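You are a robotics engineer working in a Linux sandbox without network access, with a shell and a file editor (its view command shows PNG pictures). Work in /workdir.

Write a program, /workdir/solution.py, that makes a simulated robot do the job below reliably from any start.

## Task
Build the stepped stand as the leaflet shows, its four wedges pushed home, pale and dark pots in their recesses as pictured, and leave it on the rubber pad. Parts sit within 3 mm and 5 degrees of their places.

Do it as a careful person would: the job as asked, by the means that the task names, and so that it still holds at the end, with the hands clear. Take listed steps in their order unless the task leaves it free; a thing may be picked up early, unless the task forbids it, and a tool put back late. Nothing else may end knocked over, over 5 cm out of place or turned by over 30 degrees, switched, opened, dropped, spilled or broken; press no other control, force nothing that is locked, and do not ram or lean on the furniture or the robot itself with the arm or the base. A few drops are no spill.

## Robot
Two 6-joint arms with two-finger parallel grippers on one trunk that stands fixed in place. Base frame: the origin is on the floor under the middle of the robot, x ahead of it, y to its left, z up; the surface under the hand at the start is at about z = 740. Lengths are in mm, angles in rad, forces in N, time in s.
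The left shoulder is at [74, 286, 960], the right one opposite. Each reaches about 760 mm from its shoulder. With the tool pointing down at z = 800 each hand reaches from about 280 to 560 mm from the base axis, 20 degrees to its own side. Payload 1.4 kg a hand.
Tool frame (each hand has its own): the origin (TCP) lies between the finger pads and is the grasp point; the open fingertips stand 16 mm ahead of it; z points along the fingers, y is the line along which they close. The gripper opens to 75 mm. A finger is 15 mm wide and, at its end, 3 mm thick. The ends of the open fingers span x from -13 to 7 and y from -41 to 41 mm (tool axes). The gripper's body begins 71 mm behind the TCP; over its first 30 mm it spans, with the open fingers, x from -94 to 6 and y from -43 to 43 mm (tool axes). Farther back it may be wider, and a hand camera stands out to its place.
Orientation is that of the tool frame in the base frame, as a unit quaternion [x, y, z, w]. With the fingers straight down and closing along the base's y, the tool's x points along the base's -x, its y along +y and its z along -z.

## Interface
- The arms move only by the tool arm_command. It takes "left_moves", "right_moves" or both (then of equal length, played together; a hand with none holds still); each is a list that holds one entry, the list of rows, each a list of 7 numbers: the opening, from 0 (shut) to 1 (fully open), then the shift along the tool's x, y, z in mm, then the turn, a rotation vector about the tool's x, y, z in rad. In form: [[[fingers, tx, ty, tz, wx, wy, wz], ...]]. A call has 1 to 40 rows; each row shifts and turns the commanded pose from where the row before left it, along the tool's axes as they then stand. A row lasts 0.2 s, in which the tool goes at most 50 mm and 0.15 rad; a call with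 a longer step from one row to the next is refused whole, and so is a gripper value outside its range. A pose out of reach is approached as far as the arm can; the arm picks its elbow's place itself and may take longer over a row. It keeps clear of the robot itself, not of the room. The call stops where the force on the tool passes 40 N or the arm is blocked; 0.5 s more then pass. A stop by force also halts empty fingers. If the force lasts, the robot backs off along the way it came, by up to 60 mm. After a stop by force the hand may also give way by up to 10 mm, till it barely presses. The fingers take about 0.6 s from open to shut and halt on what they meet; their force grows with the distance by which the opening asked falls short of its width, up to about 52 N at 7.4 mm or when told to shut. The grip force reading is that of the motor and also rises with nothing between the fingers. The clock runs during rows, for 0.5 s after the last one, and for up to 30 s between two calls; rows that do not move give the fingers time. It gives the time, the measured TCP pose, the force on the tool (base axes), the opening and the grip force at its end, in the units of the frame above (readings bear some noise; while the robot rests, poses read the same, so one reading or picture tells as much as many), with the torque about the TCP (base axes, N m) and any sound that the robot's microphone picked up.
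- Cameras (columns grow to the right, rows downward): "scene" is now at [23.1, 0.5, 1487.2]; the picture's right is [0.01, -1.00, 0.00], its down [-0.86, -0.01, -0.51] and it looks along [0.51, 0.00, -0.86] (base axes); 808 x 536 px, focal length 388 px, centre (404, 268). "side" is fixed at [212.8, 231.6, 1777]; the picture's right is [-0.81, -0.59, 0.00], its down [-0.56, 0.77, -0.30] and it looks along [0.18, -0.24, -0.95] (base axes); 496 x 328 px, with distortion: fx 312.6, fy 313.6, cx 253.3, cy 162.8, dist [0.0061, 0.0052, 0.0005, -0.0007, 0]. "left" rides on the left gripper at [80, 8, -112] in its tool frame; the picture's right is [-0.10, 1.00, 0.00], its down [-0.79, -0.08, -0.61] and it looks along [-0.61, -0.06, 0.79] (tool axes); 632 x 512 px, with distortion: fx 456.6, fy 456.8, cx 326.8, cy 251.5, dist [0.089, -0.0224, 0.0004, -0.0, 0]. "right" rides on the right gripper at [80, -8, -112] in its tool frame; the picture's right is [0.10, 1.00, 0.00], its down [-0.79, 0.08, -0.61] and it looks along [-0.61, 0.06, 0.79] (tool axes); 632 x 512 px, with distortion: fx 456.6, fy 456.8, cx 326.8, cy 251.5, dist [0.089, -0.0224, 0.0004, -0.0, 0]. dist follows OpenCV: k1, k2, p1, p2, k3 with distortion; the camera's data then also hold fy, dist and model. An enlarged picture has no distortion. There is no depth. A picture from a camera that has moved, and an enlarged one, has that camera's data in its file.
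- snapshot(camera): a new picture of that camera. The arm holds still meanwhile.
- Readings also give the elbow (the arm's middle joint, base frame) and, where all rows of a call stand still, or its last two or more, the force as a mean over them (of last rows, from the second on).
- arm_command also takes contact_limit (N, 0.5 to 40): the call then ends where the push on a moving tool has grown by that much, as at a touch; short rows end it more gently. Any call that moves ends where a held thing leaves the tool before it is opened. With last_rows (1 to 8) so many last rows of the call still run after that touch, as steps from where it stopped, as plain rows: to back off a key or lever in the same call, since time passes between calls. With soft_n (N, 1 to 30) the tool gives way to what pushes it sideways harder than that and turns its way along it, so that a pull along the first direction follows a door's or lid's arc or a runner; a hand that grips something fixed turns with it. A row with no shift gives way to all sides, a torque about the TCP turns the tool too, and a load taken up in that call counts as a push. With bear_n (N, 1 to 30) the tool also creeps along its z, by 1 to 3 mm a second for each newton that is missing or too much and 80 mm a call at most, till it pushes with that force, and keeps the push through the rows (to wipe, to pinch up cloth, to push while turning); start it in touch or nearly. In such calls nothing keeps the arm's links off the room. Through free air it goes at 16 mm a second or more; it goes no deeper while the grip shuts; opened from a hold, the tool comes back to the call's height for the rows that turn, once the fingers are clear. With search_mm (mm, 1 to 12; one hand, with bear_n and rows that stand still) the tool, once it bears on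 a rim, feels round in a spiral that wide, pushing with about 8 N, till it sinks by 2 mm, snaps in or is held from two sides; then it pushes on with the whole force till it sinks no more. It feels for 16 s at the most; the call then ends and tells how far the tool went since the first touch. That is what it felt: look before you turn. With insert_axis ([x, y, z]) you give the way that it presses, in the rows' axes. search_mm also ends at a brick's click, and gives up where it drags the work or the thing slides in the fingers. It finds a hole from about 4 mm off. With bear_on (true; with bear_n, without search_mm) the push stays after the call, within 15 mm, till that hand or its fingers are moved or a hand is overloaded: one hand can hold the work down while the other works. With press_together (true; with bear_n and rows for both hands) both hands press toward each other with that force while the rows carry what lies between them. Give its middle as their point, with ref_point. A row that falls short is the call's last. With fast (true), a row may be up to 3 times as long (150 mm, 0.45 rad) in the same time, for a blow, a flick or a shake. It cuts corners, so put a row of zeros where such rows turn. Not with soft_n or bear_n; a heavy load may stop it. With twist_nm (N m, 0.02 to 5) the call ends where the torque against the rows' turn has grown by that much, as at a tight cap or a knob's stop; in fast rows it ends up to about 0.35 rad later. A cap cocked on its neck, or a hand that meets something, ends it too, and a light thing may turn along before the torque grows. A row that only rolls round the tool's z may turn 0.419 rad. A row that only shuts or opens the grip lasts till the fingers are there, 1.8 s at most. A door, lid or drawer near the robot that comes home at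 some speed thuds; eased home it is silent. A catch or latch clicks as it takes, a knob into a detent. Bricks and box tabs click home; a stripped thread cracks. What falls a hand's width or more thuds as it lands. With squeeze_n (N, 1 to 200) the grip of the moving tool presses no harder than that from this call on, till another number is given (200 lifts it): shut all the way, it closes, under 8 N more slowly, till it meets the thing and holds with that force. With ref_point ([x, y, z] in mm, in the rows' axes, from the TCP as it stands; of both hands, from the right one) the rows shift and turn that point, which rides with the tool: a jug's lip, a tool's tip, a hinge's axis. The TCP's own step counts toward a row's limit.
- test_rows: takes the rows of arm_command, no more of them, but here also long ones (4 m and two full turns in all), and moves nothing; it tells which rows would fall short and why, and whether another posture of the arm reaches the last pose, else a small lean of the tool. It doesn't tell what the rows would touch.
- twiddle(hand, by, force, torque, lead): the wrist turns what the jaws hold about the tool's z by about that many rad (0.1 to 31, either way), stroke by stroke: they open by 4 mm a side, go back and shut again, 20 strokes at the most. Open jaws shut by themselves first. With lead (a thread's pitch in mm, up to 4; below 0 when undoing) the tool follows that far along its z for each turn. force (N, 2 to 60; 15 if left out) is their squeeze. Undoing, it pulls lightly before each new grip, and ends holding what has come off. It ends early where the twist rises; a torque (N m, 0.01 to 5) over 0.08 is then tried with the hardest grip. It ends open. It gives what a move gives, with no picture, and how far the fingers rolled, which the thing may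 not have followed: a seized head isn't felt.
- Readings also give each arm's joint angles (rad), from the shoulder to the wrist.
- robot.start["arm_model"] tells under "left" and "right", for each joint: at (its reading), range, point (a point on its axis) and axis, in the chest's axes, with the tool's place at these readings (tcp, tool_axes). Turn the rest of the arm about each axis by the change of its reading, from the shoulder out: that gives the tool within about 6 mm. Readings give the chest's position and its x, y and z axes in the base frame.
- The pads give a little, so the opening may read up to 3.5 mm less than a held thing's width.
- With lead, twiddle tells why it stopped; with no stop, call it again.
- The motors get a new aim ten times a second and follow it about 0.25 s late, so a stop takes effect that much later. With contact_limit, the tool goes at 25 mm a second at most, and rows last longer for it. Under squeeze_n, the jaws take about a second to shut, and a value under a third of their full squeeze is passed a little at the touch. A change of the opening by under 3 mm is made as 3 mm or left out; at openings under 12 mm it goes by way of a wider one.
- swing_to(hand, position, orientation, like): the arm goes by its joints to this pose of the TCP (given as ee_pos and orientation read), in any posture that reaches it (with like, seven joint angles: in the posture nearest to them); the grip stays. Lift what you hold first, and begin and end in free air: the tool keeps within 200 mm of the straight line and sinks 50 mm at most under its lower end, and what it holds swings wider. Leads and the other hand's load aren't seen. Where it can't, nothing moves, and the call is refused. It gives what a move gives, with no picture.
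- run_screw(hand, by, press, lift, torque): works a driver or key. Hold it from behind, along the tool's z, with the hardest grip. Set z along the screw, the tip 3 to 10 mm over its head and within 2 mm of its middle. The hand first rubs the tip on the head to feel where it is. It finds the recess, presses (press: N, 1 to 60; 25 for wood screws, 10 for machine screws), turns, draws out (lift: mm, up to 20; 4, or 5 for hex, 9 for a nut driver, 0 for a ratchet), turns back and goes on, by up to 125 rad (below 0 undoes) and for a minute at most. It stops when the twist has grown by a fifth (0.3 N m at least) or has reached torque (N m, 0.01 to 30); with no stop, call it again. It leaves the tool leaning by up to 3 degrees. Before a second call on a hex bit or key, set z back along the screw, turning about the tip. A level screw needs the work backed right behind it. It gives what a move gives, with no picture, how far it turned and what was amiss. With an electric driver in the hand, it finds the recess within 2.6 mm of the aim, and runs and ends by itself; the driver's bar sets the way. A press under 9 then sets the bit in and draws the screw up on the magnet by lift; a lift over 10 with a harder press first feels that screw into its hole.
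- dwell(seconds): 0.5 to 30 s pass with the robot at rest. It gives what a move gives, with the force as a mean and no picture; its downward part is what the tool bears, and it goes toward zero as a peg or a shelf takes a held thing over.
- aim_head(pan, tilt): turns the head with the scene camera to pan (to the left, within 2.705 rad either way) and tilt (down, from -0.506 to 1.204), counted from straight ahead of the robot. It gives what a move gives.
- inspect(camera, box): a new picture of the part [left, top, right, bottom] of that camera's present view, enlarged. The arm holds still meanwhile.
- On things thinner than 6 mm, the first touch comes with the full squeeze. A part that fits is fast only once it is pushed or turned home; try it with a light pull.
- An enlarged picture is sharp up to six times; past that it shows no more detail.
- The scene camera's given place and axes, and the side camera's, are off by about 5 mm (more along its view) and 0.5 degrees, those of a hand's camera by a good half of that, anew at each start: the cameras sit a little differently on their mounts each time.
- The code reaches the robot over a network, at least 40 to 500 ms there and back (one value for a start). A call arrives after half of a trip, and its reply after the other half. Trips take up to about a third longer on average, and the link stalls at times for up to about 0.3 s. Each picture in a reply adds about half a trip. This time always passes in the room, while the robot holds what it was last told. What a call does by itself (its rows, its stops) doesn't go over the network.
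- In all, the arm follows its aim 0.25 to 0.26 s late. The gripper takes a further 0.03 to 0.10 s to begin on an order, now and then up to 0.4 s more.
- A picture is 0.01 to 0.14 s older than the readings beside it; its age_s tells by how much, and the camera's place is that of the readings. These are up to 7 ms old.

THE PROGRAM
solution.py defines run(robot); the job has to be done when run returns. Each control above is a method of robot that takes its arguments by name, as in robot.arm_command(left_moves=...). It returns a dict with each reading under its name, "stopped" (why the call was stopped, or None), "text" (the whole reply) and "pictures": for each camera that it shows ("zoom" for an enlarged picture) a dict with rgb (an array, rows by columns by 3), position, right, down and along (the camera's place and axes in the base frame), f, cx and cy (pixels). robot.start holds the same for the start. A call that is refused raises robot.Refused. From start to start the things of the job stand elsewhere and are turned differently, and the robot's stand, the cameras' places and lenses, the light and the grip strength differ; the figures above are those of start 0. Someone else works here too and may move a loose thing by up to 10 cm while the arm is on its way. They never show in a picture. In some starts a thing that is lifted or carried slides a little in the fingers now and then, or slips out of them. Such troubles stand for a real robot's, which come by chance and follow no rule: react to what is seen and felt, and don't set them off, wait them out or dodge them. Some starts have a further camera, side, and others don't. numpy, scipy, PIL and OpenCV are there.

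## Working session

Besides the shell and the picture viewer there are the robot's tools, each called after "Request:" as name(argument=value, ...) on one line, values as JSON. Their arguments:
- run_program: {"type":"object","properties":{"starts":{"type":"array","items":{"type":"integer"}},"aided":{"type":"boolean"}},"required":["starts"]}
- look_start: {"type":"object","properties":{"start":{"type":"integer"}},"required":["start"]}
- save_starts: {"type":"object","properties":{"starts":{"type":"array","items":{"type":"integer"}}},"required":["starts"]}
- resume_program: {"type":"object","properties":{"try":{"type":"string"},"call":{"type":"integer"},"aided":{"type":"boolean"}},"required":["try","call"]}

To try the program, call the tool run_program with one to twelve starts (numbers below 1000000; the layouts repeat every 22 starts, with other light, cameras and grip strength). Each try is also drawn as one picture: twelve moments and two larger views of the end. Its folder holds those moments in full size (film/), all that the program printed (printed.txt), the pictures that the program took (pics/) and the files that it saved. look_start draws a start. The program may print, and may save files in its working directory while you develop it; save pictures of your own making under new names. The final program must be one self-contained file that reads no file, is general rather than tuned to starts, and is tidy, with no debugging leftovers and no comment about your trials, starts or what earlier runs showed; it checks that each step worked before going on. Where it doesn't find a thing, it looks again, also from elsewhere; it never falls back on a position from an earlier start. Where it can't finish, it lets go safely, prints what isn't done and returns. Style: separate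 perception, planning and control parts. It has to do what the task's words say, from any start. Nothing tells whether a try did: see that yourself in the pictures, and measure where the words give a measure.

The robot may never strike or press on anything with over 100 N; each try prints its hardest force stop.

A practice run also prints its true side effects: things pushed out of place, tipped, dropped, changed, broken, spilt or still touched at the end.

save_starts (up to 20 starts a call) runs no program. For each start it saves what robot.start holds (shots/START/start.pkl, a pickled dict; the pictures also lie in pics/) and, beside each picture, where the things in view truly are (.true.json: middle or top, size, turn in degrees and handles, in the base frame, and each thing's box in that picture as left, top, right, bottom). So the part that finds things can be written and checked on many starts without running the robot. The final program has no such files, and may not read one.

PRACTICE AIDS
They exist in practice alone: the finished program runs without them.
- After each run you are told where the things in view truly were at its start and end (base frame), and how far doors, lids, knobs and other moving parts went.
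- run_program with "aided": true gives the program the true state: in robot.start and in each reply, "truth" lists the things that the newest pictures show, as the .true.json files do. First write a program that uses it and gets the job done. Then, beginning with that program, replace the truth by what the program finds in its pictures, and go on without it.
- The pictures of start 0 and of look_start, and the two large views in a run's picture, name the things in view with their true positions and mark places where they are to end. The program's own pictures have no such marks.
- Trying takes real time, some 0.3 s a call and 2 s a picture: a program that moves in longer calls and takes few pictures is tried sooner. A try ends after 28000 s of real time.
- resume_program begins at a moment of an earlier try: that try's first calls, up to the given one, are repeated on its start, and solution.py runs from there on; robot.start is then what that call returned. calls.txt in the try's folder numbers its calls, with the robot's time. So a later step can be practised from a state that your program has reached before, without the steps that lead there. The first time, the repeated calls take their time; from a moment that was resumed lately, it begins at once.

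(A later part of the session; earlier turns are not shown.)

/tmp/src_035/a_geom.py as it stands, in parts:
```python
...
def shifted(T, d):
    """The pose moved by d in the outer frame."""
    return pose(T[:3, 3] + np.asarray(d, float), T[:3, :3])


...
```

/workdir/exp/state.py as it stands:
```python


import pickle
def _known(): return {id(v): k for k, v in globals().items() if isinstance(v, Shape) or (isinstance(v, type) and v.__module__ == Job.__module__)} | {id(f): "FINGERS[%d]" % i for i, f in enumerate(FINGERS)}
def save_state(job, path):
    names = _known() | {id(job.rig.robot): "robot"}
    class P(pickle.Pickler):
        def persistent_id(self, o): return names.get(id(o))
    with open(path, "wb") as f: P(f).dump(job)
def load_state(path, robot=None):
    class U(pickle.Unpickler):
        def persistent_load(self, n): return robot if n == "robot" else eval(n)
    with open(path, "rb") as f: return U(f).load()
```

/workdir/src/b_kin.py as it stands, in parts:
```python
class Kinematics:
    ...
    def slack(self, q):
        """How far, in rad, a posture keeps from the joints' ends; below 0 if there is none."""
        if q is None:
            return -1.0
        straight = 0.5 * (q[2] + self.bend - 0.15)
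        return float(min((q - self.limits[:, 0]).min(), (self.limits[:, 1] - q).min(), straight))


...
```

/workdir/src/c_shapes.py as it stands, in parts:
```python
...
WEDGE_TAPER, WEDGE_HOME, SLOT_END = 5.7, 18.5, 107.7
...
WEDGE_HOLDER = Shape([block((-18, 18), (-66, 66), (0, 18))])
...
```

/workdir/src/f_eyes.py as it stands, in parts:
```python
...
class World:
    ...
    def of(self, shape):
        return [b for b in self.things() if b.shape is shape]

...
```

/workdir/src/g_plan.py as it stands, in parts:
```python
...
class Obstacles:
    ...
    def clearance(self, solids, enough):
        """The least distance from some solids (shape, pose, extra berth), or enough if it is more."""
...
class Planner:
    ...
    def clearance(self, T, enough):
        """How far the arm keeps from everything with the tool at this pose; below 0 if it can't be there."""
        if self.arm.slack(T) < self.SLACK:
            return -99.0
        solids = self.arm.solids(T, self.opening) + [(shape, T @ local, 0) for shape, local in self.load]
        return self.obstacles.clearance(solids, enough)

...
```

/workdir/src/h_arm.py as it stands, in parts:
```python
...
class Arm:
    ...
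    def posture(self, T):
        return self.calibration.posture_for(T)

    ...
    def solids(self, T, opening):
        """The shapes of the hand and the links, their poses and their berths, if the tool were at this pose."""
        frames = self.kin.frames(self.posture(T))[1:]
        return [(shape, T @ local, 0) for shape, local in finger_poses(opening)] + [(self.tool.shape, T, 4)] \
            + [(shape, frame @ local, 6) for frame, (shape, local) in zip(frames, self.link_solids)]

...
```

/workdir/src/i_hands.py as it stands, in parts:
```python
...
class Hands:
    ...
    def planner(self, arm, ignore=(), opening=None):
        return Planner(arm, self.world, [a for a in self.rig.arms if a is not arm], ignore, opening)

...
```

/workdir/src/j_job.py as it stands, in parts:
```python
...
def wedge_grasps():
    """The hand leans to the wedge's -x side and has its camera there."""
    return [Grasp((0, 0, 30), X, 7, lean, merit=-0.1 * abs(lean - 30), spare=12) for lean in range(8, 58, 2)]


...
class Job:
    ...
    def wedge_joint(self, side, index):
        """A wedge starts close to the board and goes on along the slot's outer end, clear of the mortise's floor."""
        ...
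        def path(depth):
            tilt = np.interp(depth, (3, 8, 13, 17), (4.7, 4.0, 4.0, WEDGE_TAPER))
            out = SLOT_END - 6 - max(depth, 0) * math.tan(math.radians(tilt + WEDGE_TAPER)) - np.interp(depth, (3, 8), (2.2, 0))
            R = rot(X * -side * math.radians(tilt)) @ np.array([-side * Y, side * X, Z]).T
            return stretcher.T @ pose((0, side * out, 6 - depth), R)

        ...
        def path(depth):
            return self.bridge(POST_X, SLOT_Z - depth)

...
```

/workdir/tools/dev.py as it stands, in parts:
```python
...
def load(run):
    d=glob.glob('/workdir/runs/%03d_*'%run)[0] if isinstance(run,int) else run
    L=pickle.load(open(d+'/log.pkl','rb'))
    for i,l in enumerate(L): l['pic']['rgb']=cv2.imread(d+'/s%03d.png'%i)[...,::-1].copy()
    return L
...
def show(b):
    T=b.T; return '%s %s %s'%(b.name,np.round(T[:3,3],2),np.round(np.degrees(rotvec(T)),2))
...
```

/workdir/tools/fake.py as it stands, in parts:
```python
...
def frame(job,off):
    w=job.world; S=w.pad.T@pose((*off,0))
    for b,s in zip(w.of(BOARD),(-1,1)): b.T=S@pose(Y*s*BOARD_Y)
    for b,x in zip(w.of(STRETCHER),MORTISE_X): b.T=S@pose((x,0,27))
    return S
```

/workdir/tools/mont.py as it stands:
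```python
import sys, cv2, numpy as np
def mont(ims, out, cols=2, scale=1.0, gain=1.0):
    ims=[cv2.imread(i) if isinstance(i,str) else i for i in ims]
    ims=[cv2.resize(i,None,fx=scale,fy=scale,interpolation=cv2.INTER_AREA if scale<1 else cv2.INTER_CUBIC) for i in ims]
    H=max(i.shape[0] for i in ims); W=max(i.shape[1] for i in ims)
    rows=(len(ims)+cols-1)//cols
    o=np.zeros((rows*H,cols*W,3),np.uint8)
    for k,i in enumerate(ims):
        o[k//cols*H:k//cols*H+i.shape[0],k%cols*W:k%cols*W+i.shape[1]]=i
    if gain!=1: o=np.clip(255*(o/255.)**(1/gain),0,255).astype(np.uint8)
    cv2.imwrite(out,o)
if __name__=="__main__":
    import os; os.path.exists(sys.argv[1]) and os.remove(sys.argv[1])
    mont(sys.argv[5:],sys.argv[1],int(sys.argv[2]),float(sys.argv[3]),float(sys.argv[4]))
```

```bash
cd /workdir && cat src/d_vision.py src/e_find.py; cat tools/resume.sh tools/notes.sh tools/span.sh
```

```text
# ---------------------------------------------------------------- perception: fitting solids to pictures

def spread(shift, turn):
    """Covariance of a pose from standard deviations in mm and degrees along its own axes."""
    return np.diag(np.concatenate([np.broadcast_to(shift, 3), np.radians(np.broadcast_to(turn, 3))]).astype(float) ** 2)


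def hinged(doubt, point):
    """The same covariance with its turns taken about a point of the body."""
    lever = np.block([[np.eye(3), skew(point)], [np.zeros((3, 3)), np.eye(3)]])
    return lever @ doubt @ lever.T


class Body:
    """A rigid thing. Its pose is held relative to what carries it. Two covariances along its own axes tell how well
    that pose is known (doubt) and how far it goes off if the thing is disturbed (surprise)."""

    def __init__(self, name, shape, local, parent=None, doubt=None):
        self.name, self.shape, self.local, self.parent = name, shape, local, parent
        self.doubt = spread(0.1, 0.02) if doubt is None else doubt
        self.surprise = np.zeros((6, 6))

    @property
    def T(self):
        return self.local if self.parent is None else self.parent.T @ self.local

    @T.setter
    def T(self, T):
        self.local = T if self.parent is None else inv(self.parent.T) @ T

    def attach(self, parent):
        T, self.parent = self.T, parent
        self.T = T

    def chain(self):
        return [self] + (self.parent.chain() if self.parent else [])

    def at(self, point):
        return apply(self.T, point)


class View:
    """One picture with its lens; the camera is a body."""

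    def __init__(self, picture, camera):
        self.camera = camera
        self.rgb = np.asarray(picture["rgb"])
        self.size = np.array(self.rgb.shape[1::-1])
        self.focal = np.array([picture["f"], picture.get("fy", picture["f"])], float)
        self.centre = np.array([picture["cx"], picture["cy"]], float) - 0.5
        self.dist = np.array(picture.get("dist", np.zeros(5)), float)
        self.tones = np.log(cv2.GaussianBlur(self.rgb.astype(np.float32), (0, 0), 0.9) + 12)

    def project(self, points):
        """Pixels of points in the room, and their depths."""
        q = apply(inv(self.camera.T), points)
        depth = np.maximum(q[..., 2], 1e-3)
        x, y = np.clip(q[..., 0] / depth, -2, 2), np.clip(q[..., 1] / depth, -2, 2)
        k1, k2, p1, p2, k3 = self.dist
        r2 = np.minimum(x * x + y * y, 1.5)
        gain = 1 + r2 * (k1 + r2 * (k2 + r2 * k3))
        bent = np.stack([x * gain + 2 * p1 * x * y + p2 * (r2 + 2 * x * x),
                         y * gain + 2 * p2 * x * y + p1 * (r2 + 2 * y * y)], -1)
        return bent * self.focal + self.centre, q[..., 2]

    def shows(self, points, margin=4):
        pixels, depth = self.project(points)
        return (depth > 20) & (pixels > margin).all(-1) & (pixels < self.size - 1 - margin).all(-1)

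    def sample(self, image, pixels):
        pixels = pixels.astype(np.float32)
        return cv2.remap(image, pixels[..., 0], pixels[..., 1], cv2.INTER_LINEAR, borderMode=cv2.BORDER_REPLICATE)


def first_hits(origin, targets, bodies):
    """For rays through the targets: the distance to the first body met, its index and the normal there."""
    rays = targets - origin
    rays /= np.linalg.norm(rays, axis=1, keepdims=True)
    nearest, which, normals = np.full(len(rays), np.inf), np.full(len(rays), -1), np.zeros_like(rays)
    for index, body in enumerate(bodies):
        T, shape = body.T, body.shape
        start, local = apply(inv(T), origin), rays @ T[:3, :3]
        with np.errstate(divide="ignore", invalid="ignore"):
            a, b = (shape.low - start) / local, (shape.high - start) / local
        entry, leave = np.minimum(a, b).max(1), np.maximum(a, b).min(1)
        near = np.flatnonzero((entry <= leave) & (leave > 0) & (entry < nearest))
        if len(near):
            t, n = shape.pierce(start, local[near])
            closer = t < nearest[near]
            near = near[closer]
            nearest[near], which[near], normals[near] = t[closer], index, n[closer] @ T[:3, :3].T
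    return nearest, which, normals


class Trace:
    """The creases of one body that one view should show, and the edges that the picture has across them."""

    def __init__(self, view, body, room, screens):
        self.view, self.body = view, body
        local, tangents = body.shape.edges
        T, eye = body.T, view.camera.T[:3, 3]
        points, tangents = apply(T, local), tangents @ T[:3, :3].T
        keep = np.flatnonzero(view.shows(points, margin=6))
        if len(keep):
            reach = np.linalg.norm(points[keep] - eye, axis=1)
            keep = keep[first_hits(eye, points[keep], room + screens)[0] > reach - 0.5]
        points, tangents = points[keep], tangents[keep]
        sight = points - eye
        reach = np.linalg.norm(sight, axis=1, keepdims=True)
        across = np.cross(sight / reach, tangents)
        lie = np.linalg.norm(across, axis=1, keepdims=True)
        pixel = across / np.maximum(lie, 1e-6) * reach / view.focal[0]
        good = lie[:, 0] > 0.15
        self.warmer = self.brighter = self.telling = np.zeros(0)
        if len(keep):
            sides = [first_hits(eye, points + k * pixel, room) for k in (-2.8, -0.3, 0.3, 2.8)]
            for (_, b0, n0), (_, b1, n1) in (sides[:2], sides[2:]):
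                good &= (b0 == b1) & (np.linalg.norm(n0 - n1, axis=1) < 0.3)
            (d0, b0, n0), (d1, b1, n1) = sides[1:3]
            tints = np.array([b.shape.tint for b in room] + [np.nan])
            contrast = np.nan_to_num(np.sign(tints[b1] - tints[b0]))
            self.warmer = contrast * (np.minimum(tints[b0], tints[b1]) < WOOD)
            self.telling = np.where(contrast == 0, 0.3, 1.0)
            rise = n1[:, 2] - n0[:, 2]
            self.brighter = np.where((tints[b0] == tints[b1]) & (np.abs(rise) > 0.5), np.sign(rise), 0)
            if body.shape.tint == DARK:
                self.brighter = np.where(tints[b0] == DARK, 1, 0) - (tints[b1] == DARK)
                good &= self.brighter != 0
            good &= (tints[b0] != tints[b1]) | (np.linalg.norm(n0 - n1, axis=1) > 0.4)
        self.local = local[keep][good]
        self.warmer, self.brighter, self.telling = self.warmer[good], self.brighter[good], self.telling[good]
        points, tangents, pixel = points[good], tangents[good], pixel[good]
        self.start = view.project(points)[0]
        along = view.project(points + 0.1 * tangents)[0] - self.start
        self.along = along / np.linalg.norm(along, axis=1, keepdims=True)
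        self.normal = self.along[:, ::-1] * (1, -1)
        self.normal *= np.sign(((view.project(points + pixel)[0] - self.start) * self.normal).sum(1))[:, None]

    def __len__(self):
        return len(self.local)

    def linearise(self, free):
        """Each point's present offset along its normal, and how that changes with the free bodies' poses."""
        points = self.body.at(self.local)
        pixels = self.view.project(points)[0]
        pull = np.stack([((self.view.project(points + 0.05 * e)[0] - pixels) * self.normal).sum(1)
                         for e in np.eye(3)], 1) / 0.05
        J = np.zeros((len(points), 6 * len(free)))
        for i, body in enumerate(free):
            sign = (body in self.body.chain()) - (body in self.view.camera.chain())
            if sign:
                T = body.T
                J[:, 6 * i:6 * i + 6] = sign * np.hstack([pull @ T[:3, :3], np.cross(points - T[:3, 3], pull) @ T[:3, :3]])
        return ((pixels - self.start) * self.normal).sum(1), J

    def scan(self, radius):
        """Edge strength (0 to 1) along each normal, kept at its peaks only, and the peaks' exact places."""
        steps = np.arange(-radius - 2, radius + 3)
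        line = self.start[:, None] + steps[None, :, None] * self.normal[:, None]
        tones = np.mean([self.view.sample(self.view.tones, line + k * self.along[:, None]) for k in (-2, 0, 2)], 0)
        slope = (tones[:, 2:] - tones[:, :-2]) / 2
        light, warmth = slope.mean(2), slope[..., 0] - 0.7 * slope[..., 1] - 0.3 * slope[..., 2]
        size = np.sqrt(light ** 2 + 4 * warmth ** 2)
        before, here, after = size[:, :-2], size[:, 1:-1], size[:, 2:]
        peak = (here >= before) & (here > after)
        place = steps[2:-2] + np.where(peak, 0.5 * (before - after) / np.minimum(before - 2 * here + after, -1e-9), 0)
        wrong = (warmth[:, 1:-1] * self.warmer[:, None] < -0.002) | (light[:, 1:-1] * self.brighter[:, None] < 0)
        strength = here ** 2 / (here ** 2 + 0.03 ** 2)
        return np.where(peak, strength * np.where(wrong, 0.25, 1.0), 0), place


class Fit:
    """Moves the free bodies, within their doubts, until the creases of the seen ones lie on the pictures' edges."""

    def __init__(self, views, seen, free, room, screens=()):
        self.views, self.seen, self.free = views, seen, free
        self.room, self.screens = list(room), list(screens)
        self.origins = [b.local.copy() for b in free]
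        self.prior = block_diag(*(b.doubt for b in free))
        self.state = np.zeros(6 * len(free))
        self.posterior = self.prior
        self.traces = []

    def _set(self, state):
        self.state = state
        for body, origin, d in zip(self.free, self.origins, state.reshape(-1, 6)):
            body.local = origin @ pose(d[:3], rot(d[3:]))

    def _gather(self, radius=None):
        traces = (Trace(v, b, self.room, self.screens) for v in self.views for b in self.seen)
        self.traces = [t for t in traces if len(t) >= 4]
        if not self.traces:
            return False
        self.J = np.vstack([t.linearise(self.free)[1] for t in self.traces])
        self.unsure = np.sqrt(((self.J @ self.prior) * self.J).sum(1))
        self.radius = radius or int(np.clip(3 * np.percentile(self.unsure, 90) + 4, 6, 90))
        self.strength, self.place = (np.vstack(a) for a in zip(*(t.scan(self.radius) for t in self.traces)))
        self.share = np.concatenate([np.full(len(t), min(1.0, math.sqrt(40 / len(t)))) for t in self.traces])
        return True

    def _match(self, offset, width):
        """The best edge near each point: how far off it is and how much it counts."""
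        miss = self.place - offset[:, None]
        vote = self.strength * np.exp(-0.5 * (miss / width) ** 2)
        rows, best = np.arange(len(miss)), vote.argmax(1)
        return miss[rows, best], vote[rows, best]

    def _descend(self, step, widths):
        stiffness = np.linalg.inv(self.prior)
        for width in widths:
            miss, vote = self._match(self.J @ step, width)
            weighted = self.J.T * (vote * self.share / max(0.8, 0.7 * width) ** 2)
            posterior = np.linalg.inv(weighted @ self.J + stiffness)
            step = step + posterior @ (weighted @ miss - stiffness @ (self.state + step))
        total = self.state + step
        score = self._match(self.J @ step, 1.2)[1] @ self.share - 0.5 * total @ stiffness @ total
        return score, step, posterior

    def _guesses(self, count):
        """The most promising of many random poses drawn from the prior."""
        rng = np.random.default_rng(0)
        rows = rng.permutation(len(self.J))[:400]
        J, root = self.J[rows], np.linalg.cholesky(self.prior)
        scale = max(1.5, 0.22 * np.median(self.unsure))
        draws = rng.standard_normal((count, len(root))) * rng.uniform(0.5, 1.4, (count, 1))
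        for shrink in (1.0, 0.5):
            width = max(1.5, scale * shrink)
            span = np.arange(-self.radius, self.radius + 1)
            soft = np.max([np.roll(self.strength[rows], k, 1) * math.exp(-0.5 * (k / width) ** 2)
                           for k in range(-int(2 * width), int(2 * width) + 1)], 0)
            soft -= soft.mean(1, keepdims=True)
            columns = np.rint(draws @ (J @ root).T).astype(int) + self.radius
            gain = soft[np.arange(len(rows)), np.clip(columns, 0, len(span) - 1)] * ((columns >= 0) & (columns < len(span)))
            order = np.argsort(0.5 * (draws ** 2).sum(1) - gain @ self.share[rows])
            best = draws[order[:12]]
            draws = np.vstack([best, np.repeat(best, count // 24, 0)
                               + 0.22 * rng.standard_normal((count // 24 * 12, len(root)))])
        return best[:8] @ root.T, width

    def solve(self):
        if not self._gather():
            return self
        starts, width = [np.zeros_like(self.state)], 2.0
        if np.percentile(self.unsure, 80) > 2:
            guesses, width = self._guesses(3000)
            starts += list(guesses)
        widths = list(np.geomspace(1.5 * width, 1.2, 7))
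        self._set(self.state + max((self._descend(s, widths) for s in starts), key=lambda r: r[0])[1])
        for widths in ((2.0, 1.6, 1.3, 1.0, 1.0), (1.2, 1.0, 0.9, 0.9)):
            if self._gather(radius=6):
                _, step, self.posterior = self._descend(np.zeros_like(self.state), widths)
                self._set(self.state + step)
                self.votes = self._match(self.J @ step, 1.2)[1]
        return self

    def support(self, body=None, view=None):
        """How many crease points were in sight, and their mean edge strength; those between like colours count less."""
        weights = [(body in [None] + t.body.chain() and view in (None, t.view)) * t.telling for t in self.traces]
        weights = np.concatenate(weights + [[]])
        count = np.count_nonzero(weights)
        return count, float(self.votes @ weights / weights.sum()) if count else 0.0

    def keep(self):
        for i, body in enumerate(self.free):
            body.doubt = self.posterior[6 * i:6 * i + 6, 6 * i:6 * i + 6] + spread(0.03, 0.01)

    def undo(self):
        self.found = self.state
        self._set(np.zeros_like(self.state))

    def redo(self):
        self._set(self.found)


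# ---------------------------------------------------------------- perception: searching the table for a shape

class Overhead:
    """The edges that some views show, laid onto level planes over a rectangle of the table."""

    STEP = 1.5

    def __init__(self, views, low, high):
        self.views, self.low = views, np.asarray(low, float)
        xs, ys = (np.arange(a, b, self.STEP) for a, b in zip(low, high))
        self.cells = np.stack(np.meshgrid(xs, ys, indexing="ij"), -1)
        self.fields = {}

    def field(self, z):
        """Edge strength as a complex number whose angle is twice the direction across the edge."""
        if z not in self.fields:
            points = np.dstack([self.cells, np.full(self.cells.shape[:2], float(z))])
            field, finest = np.zeros(points.shape[:2], np.complex64), np.zeros(points.shape[:2])
            for view in self.views:
                pixels, depth = view.project(points)
                detail = np.where(view.shows(points, margin=8), view.focal[0] / np.maximum(depth, 1), 0)
                blur = max(0.3, 0.4 * self.STEP * detail.max())
                tones = view.sample(cv2.GaussianBlur(view.tones, (0, 0), blur), pixels)
                dx, dy = np.gradient(tones, axis=(0, 1))
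                slope = dx + 1j * dy
                twice = slope.mean(2) ** 2 + 4 * (slope @ (1, -0.7, -0.3)) ** 2
                field = np.where(detail > finest, twice / (np.abs(twice) + 0.06 ** 2), field)
                finest = np.maximum(detail, finest)
            self.fields[z] = field.astype(np.complex64)
        return self.fields[z]

    def candidates(self, shape, rest, turns, count, apart):
        """The likeliest poses of a shape that rests like this, over the given turns about the vertical."""
        points, tangents = shape.edges
        points, tangents = apply(rest, points), tangents @ rest[:3, :3].T
        eye = np.array([0, 0, 1e5])
        depth = first_hits(eye, points, [Body("", shape, rest)])[0]
        keep = (np.abs(tangents[:, 2]) < 0.3) & (depth > eye[2] - points[:, 2] - 1.5)
        keep = np.random.default_rng(0).permutation(np.flatnonzero(keep))[:160]
        points, weights = points[keep], tangents[keep, 1] ** 2 - tangents[keep, 0] ** 2
        levels = np.rint(points[:, 2] / 2).astype(int) * 2
        rim = int(np.linalg.norm(points[:, :2], axis=1).max() / self.STEP) + 2
        rows, columns = self.cells.shape[:2]
        best, best_turn = np.full((rows, columns), -1.0, np.float32), np.zeros((rows, columns))
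        for turn in turns:
            offsets = np.rint((points @ rot(Z * turn).T)[:, :2] / self.STEP).astype(int) + rim
            score = np.zeros((rows, columns), np.float32)
            for z in np.unique(levels):
                along = np.pad((self.field(z) * np.complex64(np.exp(-2j * turn))).real, rim)
                for (i, j), weight in zip(offsets[levels == z], weights[levels == z]):
                    (np.add if weight > 0 else np.subtract)(score, along[i:i + rows, j:j + columns], out=score)
            best_turn[score > best] = turn
            best = np.maximum(best, score)
        found = []
        for _ in range(count):
            at = np.unravel_index(best.argmax(), best.shape)
            found.append((float(best[at]) / len(points), pose((*self.cells[at], 0), rot(Z * best_turn[at])) @ rest))
            best[np.linalg.norm(self.cells - self.cells[at], axis=-1) < apart] = -1
        return found
#!/bin/sh
# resume.sh RUNDIR CALL 'python statements using job' [extra]: solution.py that goes on from a saved state
cd /workdir
cat > /tmp/resume.py <<F

def _run(robot):
    job = _n["job"] = load_state("/workdir/runs/$1/state_$2.pkl", robot); _n["call"] = $2
    for arm in job.rig.arms: arm.take_in(robot.start)
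    $3
F
tools/build.sh dev $4 /tmp/resume.py
#!/bin/bash
# notes.sh RUN [pattern] [width] [from step pattern]: the notes of a run's log (RUN = 037 or 037_start3)
case $1 in *start*) D=/workdir/runs/$1;; *) D=$(ls -d /workdir/runs/$1_start*);; esac
for d in $D; do echo "== $(basename $d)"; sed -n "/${4:-.}/,\$p" $d/log.txt | grep -E "${2:-NOTE|STATE|chose|Error|Trouble|File}" | sed 's/\[[0-9.]*, -[234][0-9.]*, 765.0\] yaw [^;]*;//g; s/NOTE //; s/  */ /g; s/\[ /[/g; s/np.int64//g; s/\.0,/,/g; s/\.0\]/]/g' | cut -c1-${3:-150}; done 2>&1 | head -${N:-70}
#!/bin/bash
# span.sh RUN_startN FROM TO [width] [exclude]: the log between two calls (only the fits that were taken)
awk -v a=$2 -v b=$3 '{split(substr($1,2),n," "); c=n[1]+0} c>=a && c<=b { if ($3=="fit") {f[$4]=$0; if ($0 !~ /\| hand/) print} else if ($3=="took") {if (f[$5] ~ /\| hand/) print f[$5], $4} else print }' /workdir/runs/$1/log.txt | grep -vE "${5:-> (route|choose)}" | sed 's/  */ /g; s/\[ /[/g; s/\[[0-9.]*, -\?[0-9.]*, [0-9.]*\] yaw.*//; s/ [0-9]*s\]/]/; s/ [0-9.]*s / /; s/NOTE //; s/\([0-9]\)\. /\1 /g; s/\([0-9]\)\.\]/\1]/g' | cut -c1-${4:-140} | head -${N:-60}
```

```bash
cd /workdir && ls runs/038_start1/*.pkl | tr '\n' ' '; tools/notes.sh 038_start1 "STATE|TROUBLE|chose|Trouble" 120 "STATE find_wedges" | head -50; cat tools/dev.py
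```

```text
runs/038_start1/looks.pkl runs/038_start1/moves.pkl runs/038_start1/replies.pkl runs/038_start1/state_0.pkl runs/038_start1/state_107.pkl runs/038_start1/state_162.pkl runs/038_start1/state_186.pkl runs/038_start1/state_230.pkl runs/038_start1/state_248.pkl runs/038_start1/state_25.pkl runs/038_start1/state_251.pkl runs/038_start1/state_297.pkl runs/038_start1/state_322.pkl runs/038_start1/state_39.pkl runs/038_start1/state_48.pkl runs/038_start1/state_65.pkl runs/038_start1/truths.pkl == 038_start1
[248 430s] STATE find_wedges step 9
[251 430s] STATE wedge -1 0 step 10
[252 430s] chose (array([0., 0., 30.]), 'lean 38', 'merit -0.8') 0.1s
[297 513s] STATE wedge 1 0 step 11
[298 513s] chose None 0.0s
[298 513s] chose None 0.1s
[298 513s] chose None 0.1s
[298 513s] chose None 0.1s
[298 513s] chose None 0.1s
[298 513s] TROUBLE the wedge can't be brought to its place
[304 520s] chose None 0.0s
[304 520s] chose None 0.0s
[304 520s] chose None 0.1s
[304 520s] chose None 0.1s
[304 520s] chose None 0.1s
[304 520s] TROUBLE the wedge can't be brought to its place
[310 526s] chose None 0.0s
[310 526s] chose None 0.1s
[310 526s] chose None 0.1s
[310 526s] chose None 0.1s
[310 526s] chose None 0.1s
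[310 526s] TROUBLE the wedge can't be brought to its place
[316 533s] chose None 0.0s
[316 533s] chose None 0.1s
[316 533s] chose None 0.1s
[316 533s] chose None 0.1s
[316 533s] chose None 0.1s
[316 533s] TROUBLE the wedge can't be brought to its place
[322 540s] chose None 0.0s
[322 540s] chose None 0.0s
[322 540s] chose None 0.1s
[322 540s] chose None 0.1s
[322 540s] chose None 0.1s
[322 540s] TROUBLE the wedge can't be brought to its place
 raise Trouble("the %s can't be brought to its place" % part.name)
<run_path>.Trouble: the wedge can't be brought to its place
import glob, pickle, time, json, sys
for _f in sorted(glob.glob('/workdir/src/*.py')): exec(compile(open(_f).read(), _f, 'exec'))
from mont import mont
np.set_printoptions(precision=2, suppress=True, linewidth=200)
def camT(p):
    R=np.array([p['right'],p['down'],p['along']]).T
    u,_,vt=np.linalg.svd(R); return pose(p['position'],u@vt)
def load(run):
    d=glob.glob('/workdir/runs/%03d_*'%run)[0] if isinstance(run,int) else run
    L=pickle.load(open(d+'/log.pkl','rb'))
    for i,l in enumerate(L): l['pic']['rgb']=cv2.imread(d+'/s%03d.png'%i)[...,::-1].copy()
    return L
def draw(fit, view, scale=1.0, gain=1.3):
    im=np.clip(255*(view.rgb[...,::-1]/255.)**(1/gain),0,255).astype(np.uint8)
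    im=cv2.resize(im,None,fx=scale,fy=scale,interpolation=cv2.INTER_CUBIC); k=0
    for t in fit.traces:
        v=fit.votes[k:k+len(t)]; k+=len(t)
        if t.view is not view: continue
        for p,s in zip(view.project(t.body.at(t.local))[0],v):
            c=(0,255,0) if s>0.5 else (0,255,255) if s>0.2 else (0,0,255)
            cv2.circle(im,tuple(np.rint(((p+.5)*scale-.5)*16).astype(int)),16,c,-1,cv2.LINE_AA,4)
    return im
def show(b):
    T=b.T; return '%s %s %s'%(b.name,np.round(T[:3,3],2),np.round(np.degrees(rotvec(T)),2))
exec(open('/workdir/exp/state.py').read())
def P6(T): return '%s %s' % (T[:3, 3], np.degrees(rotvec(T)))
```

```bash
cd /workdir && N=70 tools/span.sh 038_start3 415 445 170
```

```text
[416] fit 214 191/0.65 441/0.86 | hand 32/0.77 d[-0.8 0.4 0.4] [0.1 -0.3 -0.2]; wedge 32/0.77 d[0.3 -0 0.1] [-0 -0.2 0.1]; stand 529/0.84 d[0.1 -0.4 0 ] [0 0 -0]; board 4
[416] driven 16.28 
[417] l 6 at [227.1 -18.8 800.1] miss [0.2 -0.3 -3.2] F [-1 2.1 3.3] o 6.10
[417] drive 0.00 16.17 [-0.5 -0.9 -0 ] [0.9 -0.5 0.3] [-1 2.1 3.3]
[418] l 5 at [228.2 -16.8 799 ] miss [-0.8 -2.3 -2.1] F [-0.9 1.9 7.3] o 6.10
[418] drive 3.00 17.43 [0.9 1.9 -0 ] [-0 0 -0.1] [-0.9 1.9 7.3]
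[419] l 5 at [228.5 -16 798.1] miss [-1.1 -3.2 -1.2] F [-1.6 1.9 11.5] o 6.10
[419] drive 6.00 18.34 [1.3 3.1 -0 ] [-0.3 0 -0.3] [-1.6 1.9 11.5]
[420] l 5 at [228.7 -14.5 796.7] miss [-1.3 -4.5 0.2] F [-1.6 2.6 14.6] o 6.10
[420] drive 9.00 19.77 [1.5 4.9 -0 ] [-0.4 -0.1 -0.6] [-1.6 2.6 14.6]
[421] l 5 at [229.6 -12.9 795.2] miss [-2.2 -6 1.7] F [-1.9 2.6 19.5] o 6.10
[421] drive 13.50 21.29 [2.6 6.9 -0 ] [-0.4 0.4 -1 ] [-1.9 2.6 19.5]
[422] l 5 at [228.6 -8.6 790 ] miss [-0.9 -10.1 6.8] F [-3.5 2.5 21.1] o 6.10
[422] drive 16.90 26.58 [1.1 12.8 -0 ] [-1.2 -0.2 -1.2] [-3.5 2.5 21.1]
[423] l 5 at [228.3 -8.4 790.2] miss [-0.6 -9.9 6.5] F [-1.9 2 20.5] o 6.10
[423] drive 16.90 26.36 [0.5 12.6 -0 ] [-0.8 -0.6 -0.6] [-1.9 2 20.5]
[424] l 7 at [227.7 -18.5 798.6] miss [-0.3 -1.3 -5.2] F [-2.4 6.4 8.9] o 6.10
[426] fit 216 173/0.67 444/0.87 | hand 31/0.70 d[-0.7 0.3 0.4] [0.2 -0.2 -0.1]; wedge 31/0.70 d[-0.1 -0 0.1] [-0 0 0.1]; stand 511/0.87 d[0.7 -0.7 0 ] [0 0 0.2]; board 35
[426] driven again 16.94 
[427] l 6 at [227.6 -20.1 799.6] miss [0.1 -0.1 -2.8] F [-2 3.9 2.7] o 6.10
[427] drive 0.00 16.56 [-0.1 -1.2 -0 ] [1.1 0 0.1] [-2 3.9 2.7]
[428] l 6 at [229 -17.4 798.4] miss [-1.2 -2.8 -1.6] F [-1.9 -0.3 7.1] o 6.10
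[428] drive 3.00 17.89 [1.5 2.6 -0 ] [-0.2 0.3 -0.5] [-1.9 -0.3 7.1]
[429] l 5 at [229.6 -16.2 797.1] miss [-1.7 -4 -0.3] F [-1.6 1.3 11.7] o 6.10
[429] drive 6.00 19.19 [1.9 4 -0 ] [-0.1 0 -0.3] [-1.6 1.3 11.7]
[430] l 5 at [229.7 -14.9 795.9] miss [-1.8 -5.2 0.9] F [-1.5 1.1 13.7] o 6.10
[430] drive 9.00 20.46 [1.9 5.8 -0 ] [-0.4 -0.1 -0.4] [-1.5 1.1 13.7]
[431] l 5 at [229.6 -12 793.8] miss [-1.7 -8 2.9] F [-2.7 1.6 18.4] o 6.10
[431] drive 13.50 22.65 [1.6 9.5 -0 ] [-0.9 -0.4 -0.7] [-2.7 1.6 18.4]
[432] l 5 at [229.2 -11.7 793.5] miss [-1.5 -7.9 3.1] F [-2.4 2.2 20 ] o 6.10
[432] drive 13.50 22.88 [1.3 9.4 -0 ] [-0.4 -0.3 -0.5] [-2.4 2.2 20 ]
[433] l 6 at [229.5 -10.2 792.6] miss [-1.8 -9.3 4 ] F [-1.3 0.1 17.8] o 6.10 left hand out of reach, approached as far as the arm can: row 1 (row 1: the arm would meet t
[433] drive 20.25 23.83 [1.6 11.3 -0 ] [-0.7 -0.2 -0.8] [-1.3 0.1 17.8]
[434] l 8 at [229.9 -9.9 792.1] miss [-2.2 -9.4 4.5] F [-2.2 -0.1 19 ] o 6.10 left hand out of reach, approached as far as the arm can: row 1 (row 1: the arm would meet t
[434] drive 20.80 24.31 [2 11.7 -0 ] [-0.7 -0.3 -0.8] [-2.2 -0.1 19 ]
[435] l 4 at [228.4 -10.4 790.1] miss [-0.6 -9.9 6.1] F [-1.7 5.5 23.9] o 6.10 left hand out of reach, approached as far as the arm can: row 1 (row 1: the arm would meet 
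[437] fit 218 163/0.33 471/0.85 | hand 43/0.46 d[-0.9 0.8 1.8] [0 -0 0.4]; wedge 43/0.46 d[0.1 -0 -0 ] [-0 0.1 0.1]; stand 506/0.82 d[0.2 0.4 0 ] [-0 0 0.1]; board 21/0.3
[439] fit 220 164/0.31 470/0.85 | hand 42/0.47 d[-0.7 0.7 1.8] [-0 -0 0.4]; wedge 42/0.47 d[-0.2 -0.2 0 ] [-0.3 0.2 0 ]; stand 504/0.82 d[0.2 0.4 0 ] [-0 0 0.1]; board 21
[439] TROUBLE the wedge can't be made out in the hand
[439] > recover 
[440] l 2 at [228 -10 790.2] miss [0.3 -0.4 -0.1] F [-1.4 4.5 20.6] o 6.10
[441] l 3 at [228 -10 790.1] miss [0 0 0] F [-1.3 4.1 19.9] o 6.10
[442] r 2 at [290 -456.3 1013.1] miss [0.1 0 0.1] F [0.3 -0.4 -0.3] o 18.90
[443] r 3 at [289.4 -456 1012.3] miss [0.6 -0.3 0.8] F [0.4 0 0.3] o 18.90
[443] > watch 
[444] fit 222 1155/0.92 | stand 1155/0.92 d[0.1 -0.1 0 ] [-0 0 0.1]; board 359/0.89 d[0.1 -1.1 0.1] [-1.4 0 0 ]; board 353/0.89 d[0 0.8 0.1] [0.1 0 0.1]; stretcher 213/0.
[444] stand [296.1 -125.1 744 ] [-0 0 1.9] (np.int64(1155), 0.919019582825211)
[444] board [-0.1 -87.2 0.3] [-0.8 0.1 -0.3] (np.int64(359), 0.89480885913322)
[444] board [-0.4 86.3 -0.2] [1.4 0 0.1] (np.int64(353), 0.8920534217535432)
[444] stretcher [-64.2 -1.1 28.2] [-0 -1 0.2] (np.int64(213), 0.9428536170274248)
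[444] stretcher [59.9 -0.9 27 ] [-0 -1.1 -0.1] (np.int64(230), 0.9662850010336628)
[444] > wedge 
[444] > wedge_joint 
[444] > review 
[445] fit 223 177/0.94 | pot 177/0.94 d[-0 0 -0] [0 -0 0.1]
[445] fit 224 186/0.91 | pot 186/0.91 d[0.1 -0 0 ] [0 0 0.1]
[445] fit 225 187/0.91 | pot 187/0.91 d[0.2 0 -0 ] [-0 0 -0.7]
[445] fit 226 24/0.97 | pot 24/0.97 d[0 0.3 -0 ] [-0 0 0]
[445] fit 227 167/0.93 | pot 167/0.93 d[0.1 0 -0 ] [0 0 0.1]
[445] fit 228 179/0.94 | pot 179/0.94 d[0 0.1 -0 ] [-0 -0 -0.1]
[445] > fetch left 
[445] route [[329.0, 14.0, 878.0], [227.0, -14.0, 871.0]] 0.8s
```

```bash
cd /workdir && cat tools/qs.py; cat tools/ins.py | head -50; cat tools/score.py
```

```text
import pickle,sys,numpy as np
np.set_printoptions(precision=3,suppress=True,linewidth=200)
M=pickle.load(open('/workdir/runs/%s/moves.pkl'%sys.argv[1],'rb'))
for m in M:
    if m['n'] in map(int,sys.argv[2:]): print(m['n'],'q',m['q'],'goal-q',np.round(1000*(m['goal']-m['q'])) if m['goal'] is not None else None,'aim-q',np.round(1000*(m['aims'][-1]-m['q'])) if m['aims'][-1] is not None else None)
"""ins.py RUN [kinds]: line-ups and drives of each insertion"""
import re,sys,glob
for d in sorted(glob.glob('/workdir/runs/%s*'%sys.argv[1])):
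    out=[]; n=0; F=0
    for l in open(d+'/log.txt'):
        if 'STATE' in l: out.append([l.split('STATE ')[1].split()[0][:2]])
        elif 'NOTE line' in l: n+=1
        elif 'NOTE drive ' in l: F=max(F,float(l.split()[4]))
        elif 'NOTE driven' in l:
            out[-1].append(('+' if 'again' in l else '%d>'%n)+'%.0f'%float(re.search(r'driven (again )?(\S+)',l)[2])+('/%.0fN'%F if out[-1][0]=='we' else '')); n=0; F=0
    print(d.split('start')[-1]+':',' '.join(o[0]+':'+','.join(o[1:9]) for o in out if len(o)>1 and (len(sys.argv)<3 or o[0] in sys.argv[2].split(','))))
"""score.py RUNPREFIX: where the parts truly ended, in the frame of the two boards"""
import pickle,sys,glob,numpy as np
np.set_printoptions(precision=1,suppress=True,linewidth=200)
for d in sorted(glob.glob('/workdir/runs/%s*'%sys.argv[1])):
    try: tr=pickle.load(open(d+'/truths.pkl','rb'))[-1][3]
    except Exception: continue
    tr=tr.get('things',tr) if isinstance(tr,dict) else tr or []
    of=lambda w:[x for x in tr if w in x['name']]
    B=sorted((np.array(x['centre']) for x in of('board')),key=lambda c:c[1])
    if len(B)<2: continue
    y=(B[1]-B[0])*(1,1,0); span=np.linalg.norm(y); y/=span; R=np.array([np.cross(y,(0,0,1)),y,(0,0,1)]); o=(B[0]+B[1])/2*(1,1,0)+(0,0,744)
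    goals={'stretcher':[(x,0,27.6) for x in (-64.5,59.5)],'wedge':[(x,s*100,35.5) for x in (-64.5,59.5) for s in (1,-1)],'shelf':[(x,0,z+5) for x,z in zip((-74.5,-12.5,49.5),(58,90,122))],'sign':[(93,0,183-10+22.6)],'pot':[(x,s*40,z+33.5) for x,z in zip((-74.5,-12.5,49.5),(58,90,122)) for s in (1,-1)]}
    out=[]
    for w,G in goals.items():
        e=[]
        for x in of(w):
            if 'holder' in x['name']: continue
            p=R@(np.array(x['centre'])-o); g=min(G,key=lambda g:np.linalg.norm(p-g))
            e.append('far' if np.linalg.norm(p-g)>20 else '%.0f,%.0f,%.1f'%tuple(p-g) if w=='wedge' or np.linalg.norm(p-g)>2 else '.')
        out.append(w[:3]+' '+' '.join(e))
    print(d.split('/')[-1],'span %.0f'%span,' | '.join(out))
```

```bash
cd /workdir && python3 - <<'E'
import pickle,numpy as np
tr=pickle.load(open('runs/038_start3/truths.pkl','rb'))
for c,t,cam,T,_ in tr:
    if 410<c<440 and cam=='scene':
        T=T.get('things',T) if isinstance(T,dict) else T
        print(c,[ (x['name'][:9],x['centre'],x.get('tilt')) for x in T if any(w in x['name'] for w in ('wedge','board','stretcher')) and 'holder' not in x['name']])
print([ (k,v) for k,v in T[0].items()])
E
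python3 tools/ins.py 038 we; python3 tools/score.py 038
```

```text
416 [('stepped s', [304.0, -205.0, 847.0], 90), ('stepped s', [298.0, -35.0, 847.0], 92), ('tenoned s', [360.0, -116.0, 772.0], 0), ('tenoned s', [237.0, -121.0, 772.0], 0), ('wedge', [240.0, -221.0, 778.0], 6), ('wedge', [233.0, -21.0, 781.0], 6), ('wedge', [470.0, -427.0, 765.0], 0), ('wedge', [470.0, -461.0, 765.0], 0)]
426 [('stepped s', [305.0, -205.0, 847.0], 90), ('stepped s', [298.0, -35.0, 847.0], 91), ('tenoned s', [361.0, -117.0, 772.0], 0), ('tenoned s', [237.0, -122.0, 773.0], 0), ('wedge', [241.0, -222.0, 780.0], 5), ('wedge', [234.0, -21.0, 780.0], 6), ('wedge', [470.0, -427.0, 765.0], 0), ('wedge', [470.0, -461.0, 765.0], 0)]
437 [('stepped s', [305.0, -204.0, 847.0], 89), ('stepped s', [298.0, -34.0, 847.0], 91), ('tenoned s', [361.0, -117.0, 772.0], 0), ('tenoned s', [237.0, -121.0, 773.0], 1), ('wedge', [241.0, -221.0, 781.0], 5), ('wedge', [233.0, -21.0, 780.0], 6), ('wedge', [470.0, -427.0, 765.0], 0), ('wedge', [470.0, -461.0, 765.0], 0)]
439 [('stepped s', [305.0, -204.0, 847.0], 89), ('stepped s', [298.0, -34.0, 847.0], 91), ('tenoned s', [361.0, -117.0, 772.0], 0), ('tenoned s', [237.0, -121.0, 773.0], 1), ('wedge', [241.0, -221.0, 781.0], 5), ('wedge', [233.0, -21.0, 780.0], 6), ('wedge', [470.0, -427.0, 765.0], 0), ('wedge', [470.0, -461.0, 765.0], 0)]
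[('name', 'rubber pad'), ('top', [315.0, -100.0, 744.0]), ('size', [270.0, 250.0]), ('yaw', -90.0)]
1: we:2>20/13N
10: we:2>19/13N we:1>-1/9N,3>11/13N,+18/17N we:1>17/13N we:1>21/13N
11: we:5>17/13N,+17/17N we:2>17/13N we:5>-1/9N,3>19/13N we:6>21/13N
12: we:1>19/13N we:1>19/13N we:4>20/13N we:1>20/13N
2: we:1>20/13N we:1>16/13N,+16/17N,+17/21N we:2>20/13N we:1>17/13N
3: we:3>19/13N we:2>16/13N,+17/17N
4: we:2>-3/9N,2>20/13N we:1>20/13N we:2>0/9N,4>15/13N,+19/17N we:1>19/13N
7: we:1>20/13N we:2>18/13N we:4>18/13N we:1>20/13N
8: we:2>19/13N we:1>20/13N we:3>-2/9N,1>-0/9N,4>-3/9N,3>15/13N,+19/17N we:1>-1/9N,6>-1/9N,6>-2/9N,1>18/13N
9: we:1>17/13N we:2>20/13N we:4>-1/9N,3>18/13N we:1>15/13N,+16/17N,+17/21N,+18/25N
038_start1 span 173 str . . | wed 0,-0,-2.5 far far far | she far far far | sig  | pot far far far far
038_start10 span 172 str . . | wed 0,0,-0.5 -0,-1,-2.5 | she . . . | sig  | pot . . . . . .
038_start11 span 171 str . . | wed 1,-1,0.5 -0,0,-0.5 1,1,-0.5 -1,0,-1.5 | she . . . | sig  | pot . far far far
038_start12 span 170 str . . | wed -1,1,-1.5 1,1,-1.5 -1,1,-1.5 1,-0,-2.5 | she . 1,-1,6.0 . | sig  | pot far far far far
038_start2 span 172 str . . | wed 1,0,-2.5 0,-1,0.5 | she . . . | sig  | pot . . . . . .
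038_start3 span 171 str -15,1,8.4 far | wed far far far far | she far far far | sig  | pot far far far far
038_start4 span 171 str . . | wed 1,1,-2.5 1,1,-1.5 0,1,-0.5 | she . . . | sig  | pot far far far far far
038_start7 span 172 str . . | wed 0,0,-2.5 -0,1,-0.5 -1,1,-0.5 -0,-0,-1.5 | she . . . | sig  | pot 1,1,6.5 far -2,1,-0.5 .
038_start8 span 171 str . . | wed -1,0,-1.5 1,0,-2.5 -1,-0,-1.5 1,-0,-0.5 | she . . . | sig  | pot . . . .
038_start9 span 170 str . . | wed -1,-0,0.5 1,-0,-2.5 0,-1,0.5 1,-1,0.5 | she . . -3,2,14.0 | sig  | pot far far far far far
```

```bash
cd /workdir/tools && cat > /tmp/a.py <<'E'
exec(open('/workdir/tools/dev.py').read())
job=load_state('/workdir/runs/038_start1/state_297.pkl')
h=job.hands; L,R=job.left,job.right
print(show(job.stand), show(job.world.pad))
joint=job.wedge_joint(1,0)
hover=shifted(joint.path(-14),5*joint.aside)
ign=job.world.of(WEDGE_HOLDER)+[job.frame[2]]
for g in wedge_grasps()[::2]:
    p=h.planner(L,ign,g.opening)
    print('lean %.0f'%np.degrees(np.arccos(-g.T[2,2])),[ '%.3f/%.1f'%(L.slack(T@g.T),p.obstacles.clearance(L.solids(T@g.T,g.opening),8) if L.slack(T@g.T)>-1 else 0) for T in (hover,joint.path(WEDGE_HOME))], L.posture(joint.path(WEDGE_HOME)@g.T))
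E
python3 /tmp/a.py; cat dry.py | head -70
```

```text
"""Plans the whole job on a layout without physics or pictures."""
from fake import *
import traceback
import builtins; builtins.TRUE=lambda w:""
LOGS=[]
def play(self,poses,**k):
    if any(self.posture(T) is None for T in poses): raise Trouble('a place is out of reach')
    sl=min(self.slack(T) for T in poses)
    if sl<0.02: LOGS.append('slack %.2f %s'%(sl,self.side))
    put(self,poses[-1]); self.opening=self.opening if self.held else self.order; self.refresh()
Arm.play=play
def set_fingers(self,w):
    self.order=w; self.opening=w if w else self._w; self.refresh()
Arm.set_fingers=set_fingers
_take=Hands.take
def take(self,arm,part,g,*a): arm._w=g.width; LOGS.append('%s%s%.0f/%.0f'%(arm.side[0],part.name[:2],np.degrees(np.arccos(-g.T[2,2])),g.merit)); _take(self,arm,part,g,*a)
Hands.take=take
_rake=Hands.slide
def rake(self,arm,part,g,T,pinch): LOGS.append('R%s%.0f/%.0f'%('IM' if pinch else 'AKE',np.linalg.norm(T[:3,3]-part.T[:3,3]),np.degrees(np.arccos(-g.T[2,2])))); _rake(self,arm,part,g,T,pinch)
Hands.slide=rake
Hands.insert=lambda self,arm,j,m:(self.bring(arm,j.path(-5)),self.bring(arm,j.path(j.home)))
Eyes.look=Eyes.check=lambda *a,**k:True
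Job.review=Job.watch=Job.find_wedges=Job.survey=Job.start_up=Job.measure_tenons=lambda *a:None
Job.note=lambda self,*a:a[0]=='TROUBLE' and LOGS.append('TROUBLE %s'%a[1])
def thread_on(self):
    self.hold(self.right,self.boards[0]); self.hold(self.left,self.boards[1],[self.stand.T@pose(Y*BOARD_Y)])
    self.hands.bring(self.left,self.stand.T@pose(Y*BOARD_Y))
Job.thread_on=thread_on
def dry(st,seed=None):
    job=fake(st); w=job.world; rng=np.random.default_rng(seed or 0); LOGS.clear()
    for a in job.rig.arms: a.order=a.opening
    job.boards=sorted(w.of(BOARD),key=lambda b:-b.T[1,3]); job.stand=Body('stand',None,w.pad.T@pose((-10,-14,0)))
    pots=[]
    for b in w.of(LEAFLET): b.T=pose((max(b.T[0,3],max(s.T[0,3] for s in w.of(STRETCHER) )+45),*b.T[1:3,3]))
    for b in w.of(POT):
        w.parts.remove(b)
        if seed is None and all(np.linalg.norm(b.T[:3,3]-o.T[:3,3])>65 for o in pots): pots.append(b)
    while len(pots)<6:
        T=w.pad.T@pose((rng.uniform(-134,325),rng.uniform(-414,-156),-4),rot(Z*rng.uniform(-.8,.8)))
        if np.linalg.norm(T[:2,3]-(74,-286))<655 and all(np.linalg.norm(T[:3,3]-o.T[:3,3])>75 for o in pots) and Obstacles([b for b in w.things()+w.fences if b.shape is not TABLE]).clearance([(POT,T,0)],9)>(3 if T[1,3]-w.pad.T[1,3]<-390 else 8): pots.append(Body('pot',POT,T))
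    w.parts+=pots; job.pale=[pots[i] for i in rng.permutation(6)[:3]]; job.sort_pots=lambda:None
    t=time.time()
    try: job.run(); res='ok'
    except Exception as e: res='FAIL step %d %s %r'%(job.done,traceback.extract_tb(e.__traceback__)[-1].name,e)
    print(st,seed,np.round(w.pad.T[:2,3]),'%.0fs'%(time.time()-t),res,' '.join(LOGS) if '-v' in sys.argv or res!='ok' else ' '.join(l for l in LOGS if l[0] in 'RsT' or l[1:3]=='po'),flush=True)
    return job
if __name__=='__main__':
    for a in sys.argv[1:]:
        if a!='-v': dry(*map(int,a.split(':')))Traceback (most recent call last):
  File "/tmp/a.py", line 1, in <module>
    exec(open('/workdir/tools/dev.py').read())
    ~~~~^^^^^^^^^^^^^^^^^^^^^^^^^^^^^^^^^^^^^^
  File "<string>", line 3, in <module>
ModuleNotFoundError: No module named 'mont'
```

```bash
cd /workdir/tools && export PYTHONPATH=/workdir/tools && python3 /tmp/a.py
```

```text
Traceback (most recent call last):
  File "/tmp/a.py", line 1, in <module>
    exec(open('/workdir/tools/dev.py').read())
    ~~~~^^^^^^^^^^^^^^^^^^^^^^^^^^^^^^^^^^^^^^
  File "<string>", line 2, in <module>
  File "/workdir/src/a_geom.py", line 5, in <module>
    import cv2
ModuleNotFoundError: No module named 'cv2'
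```

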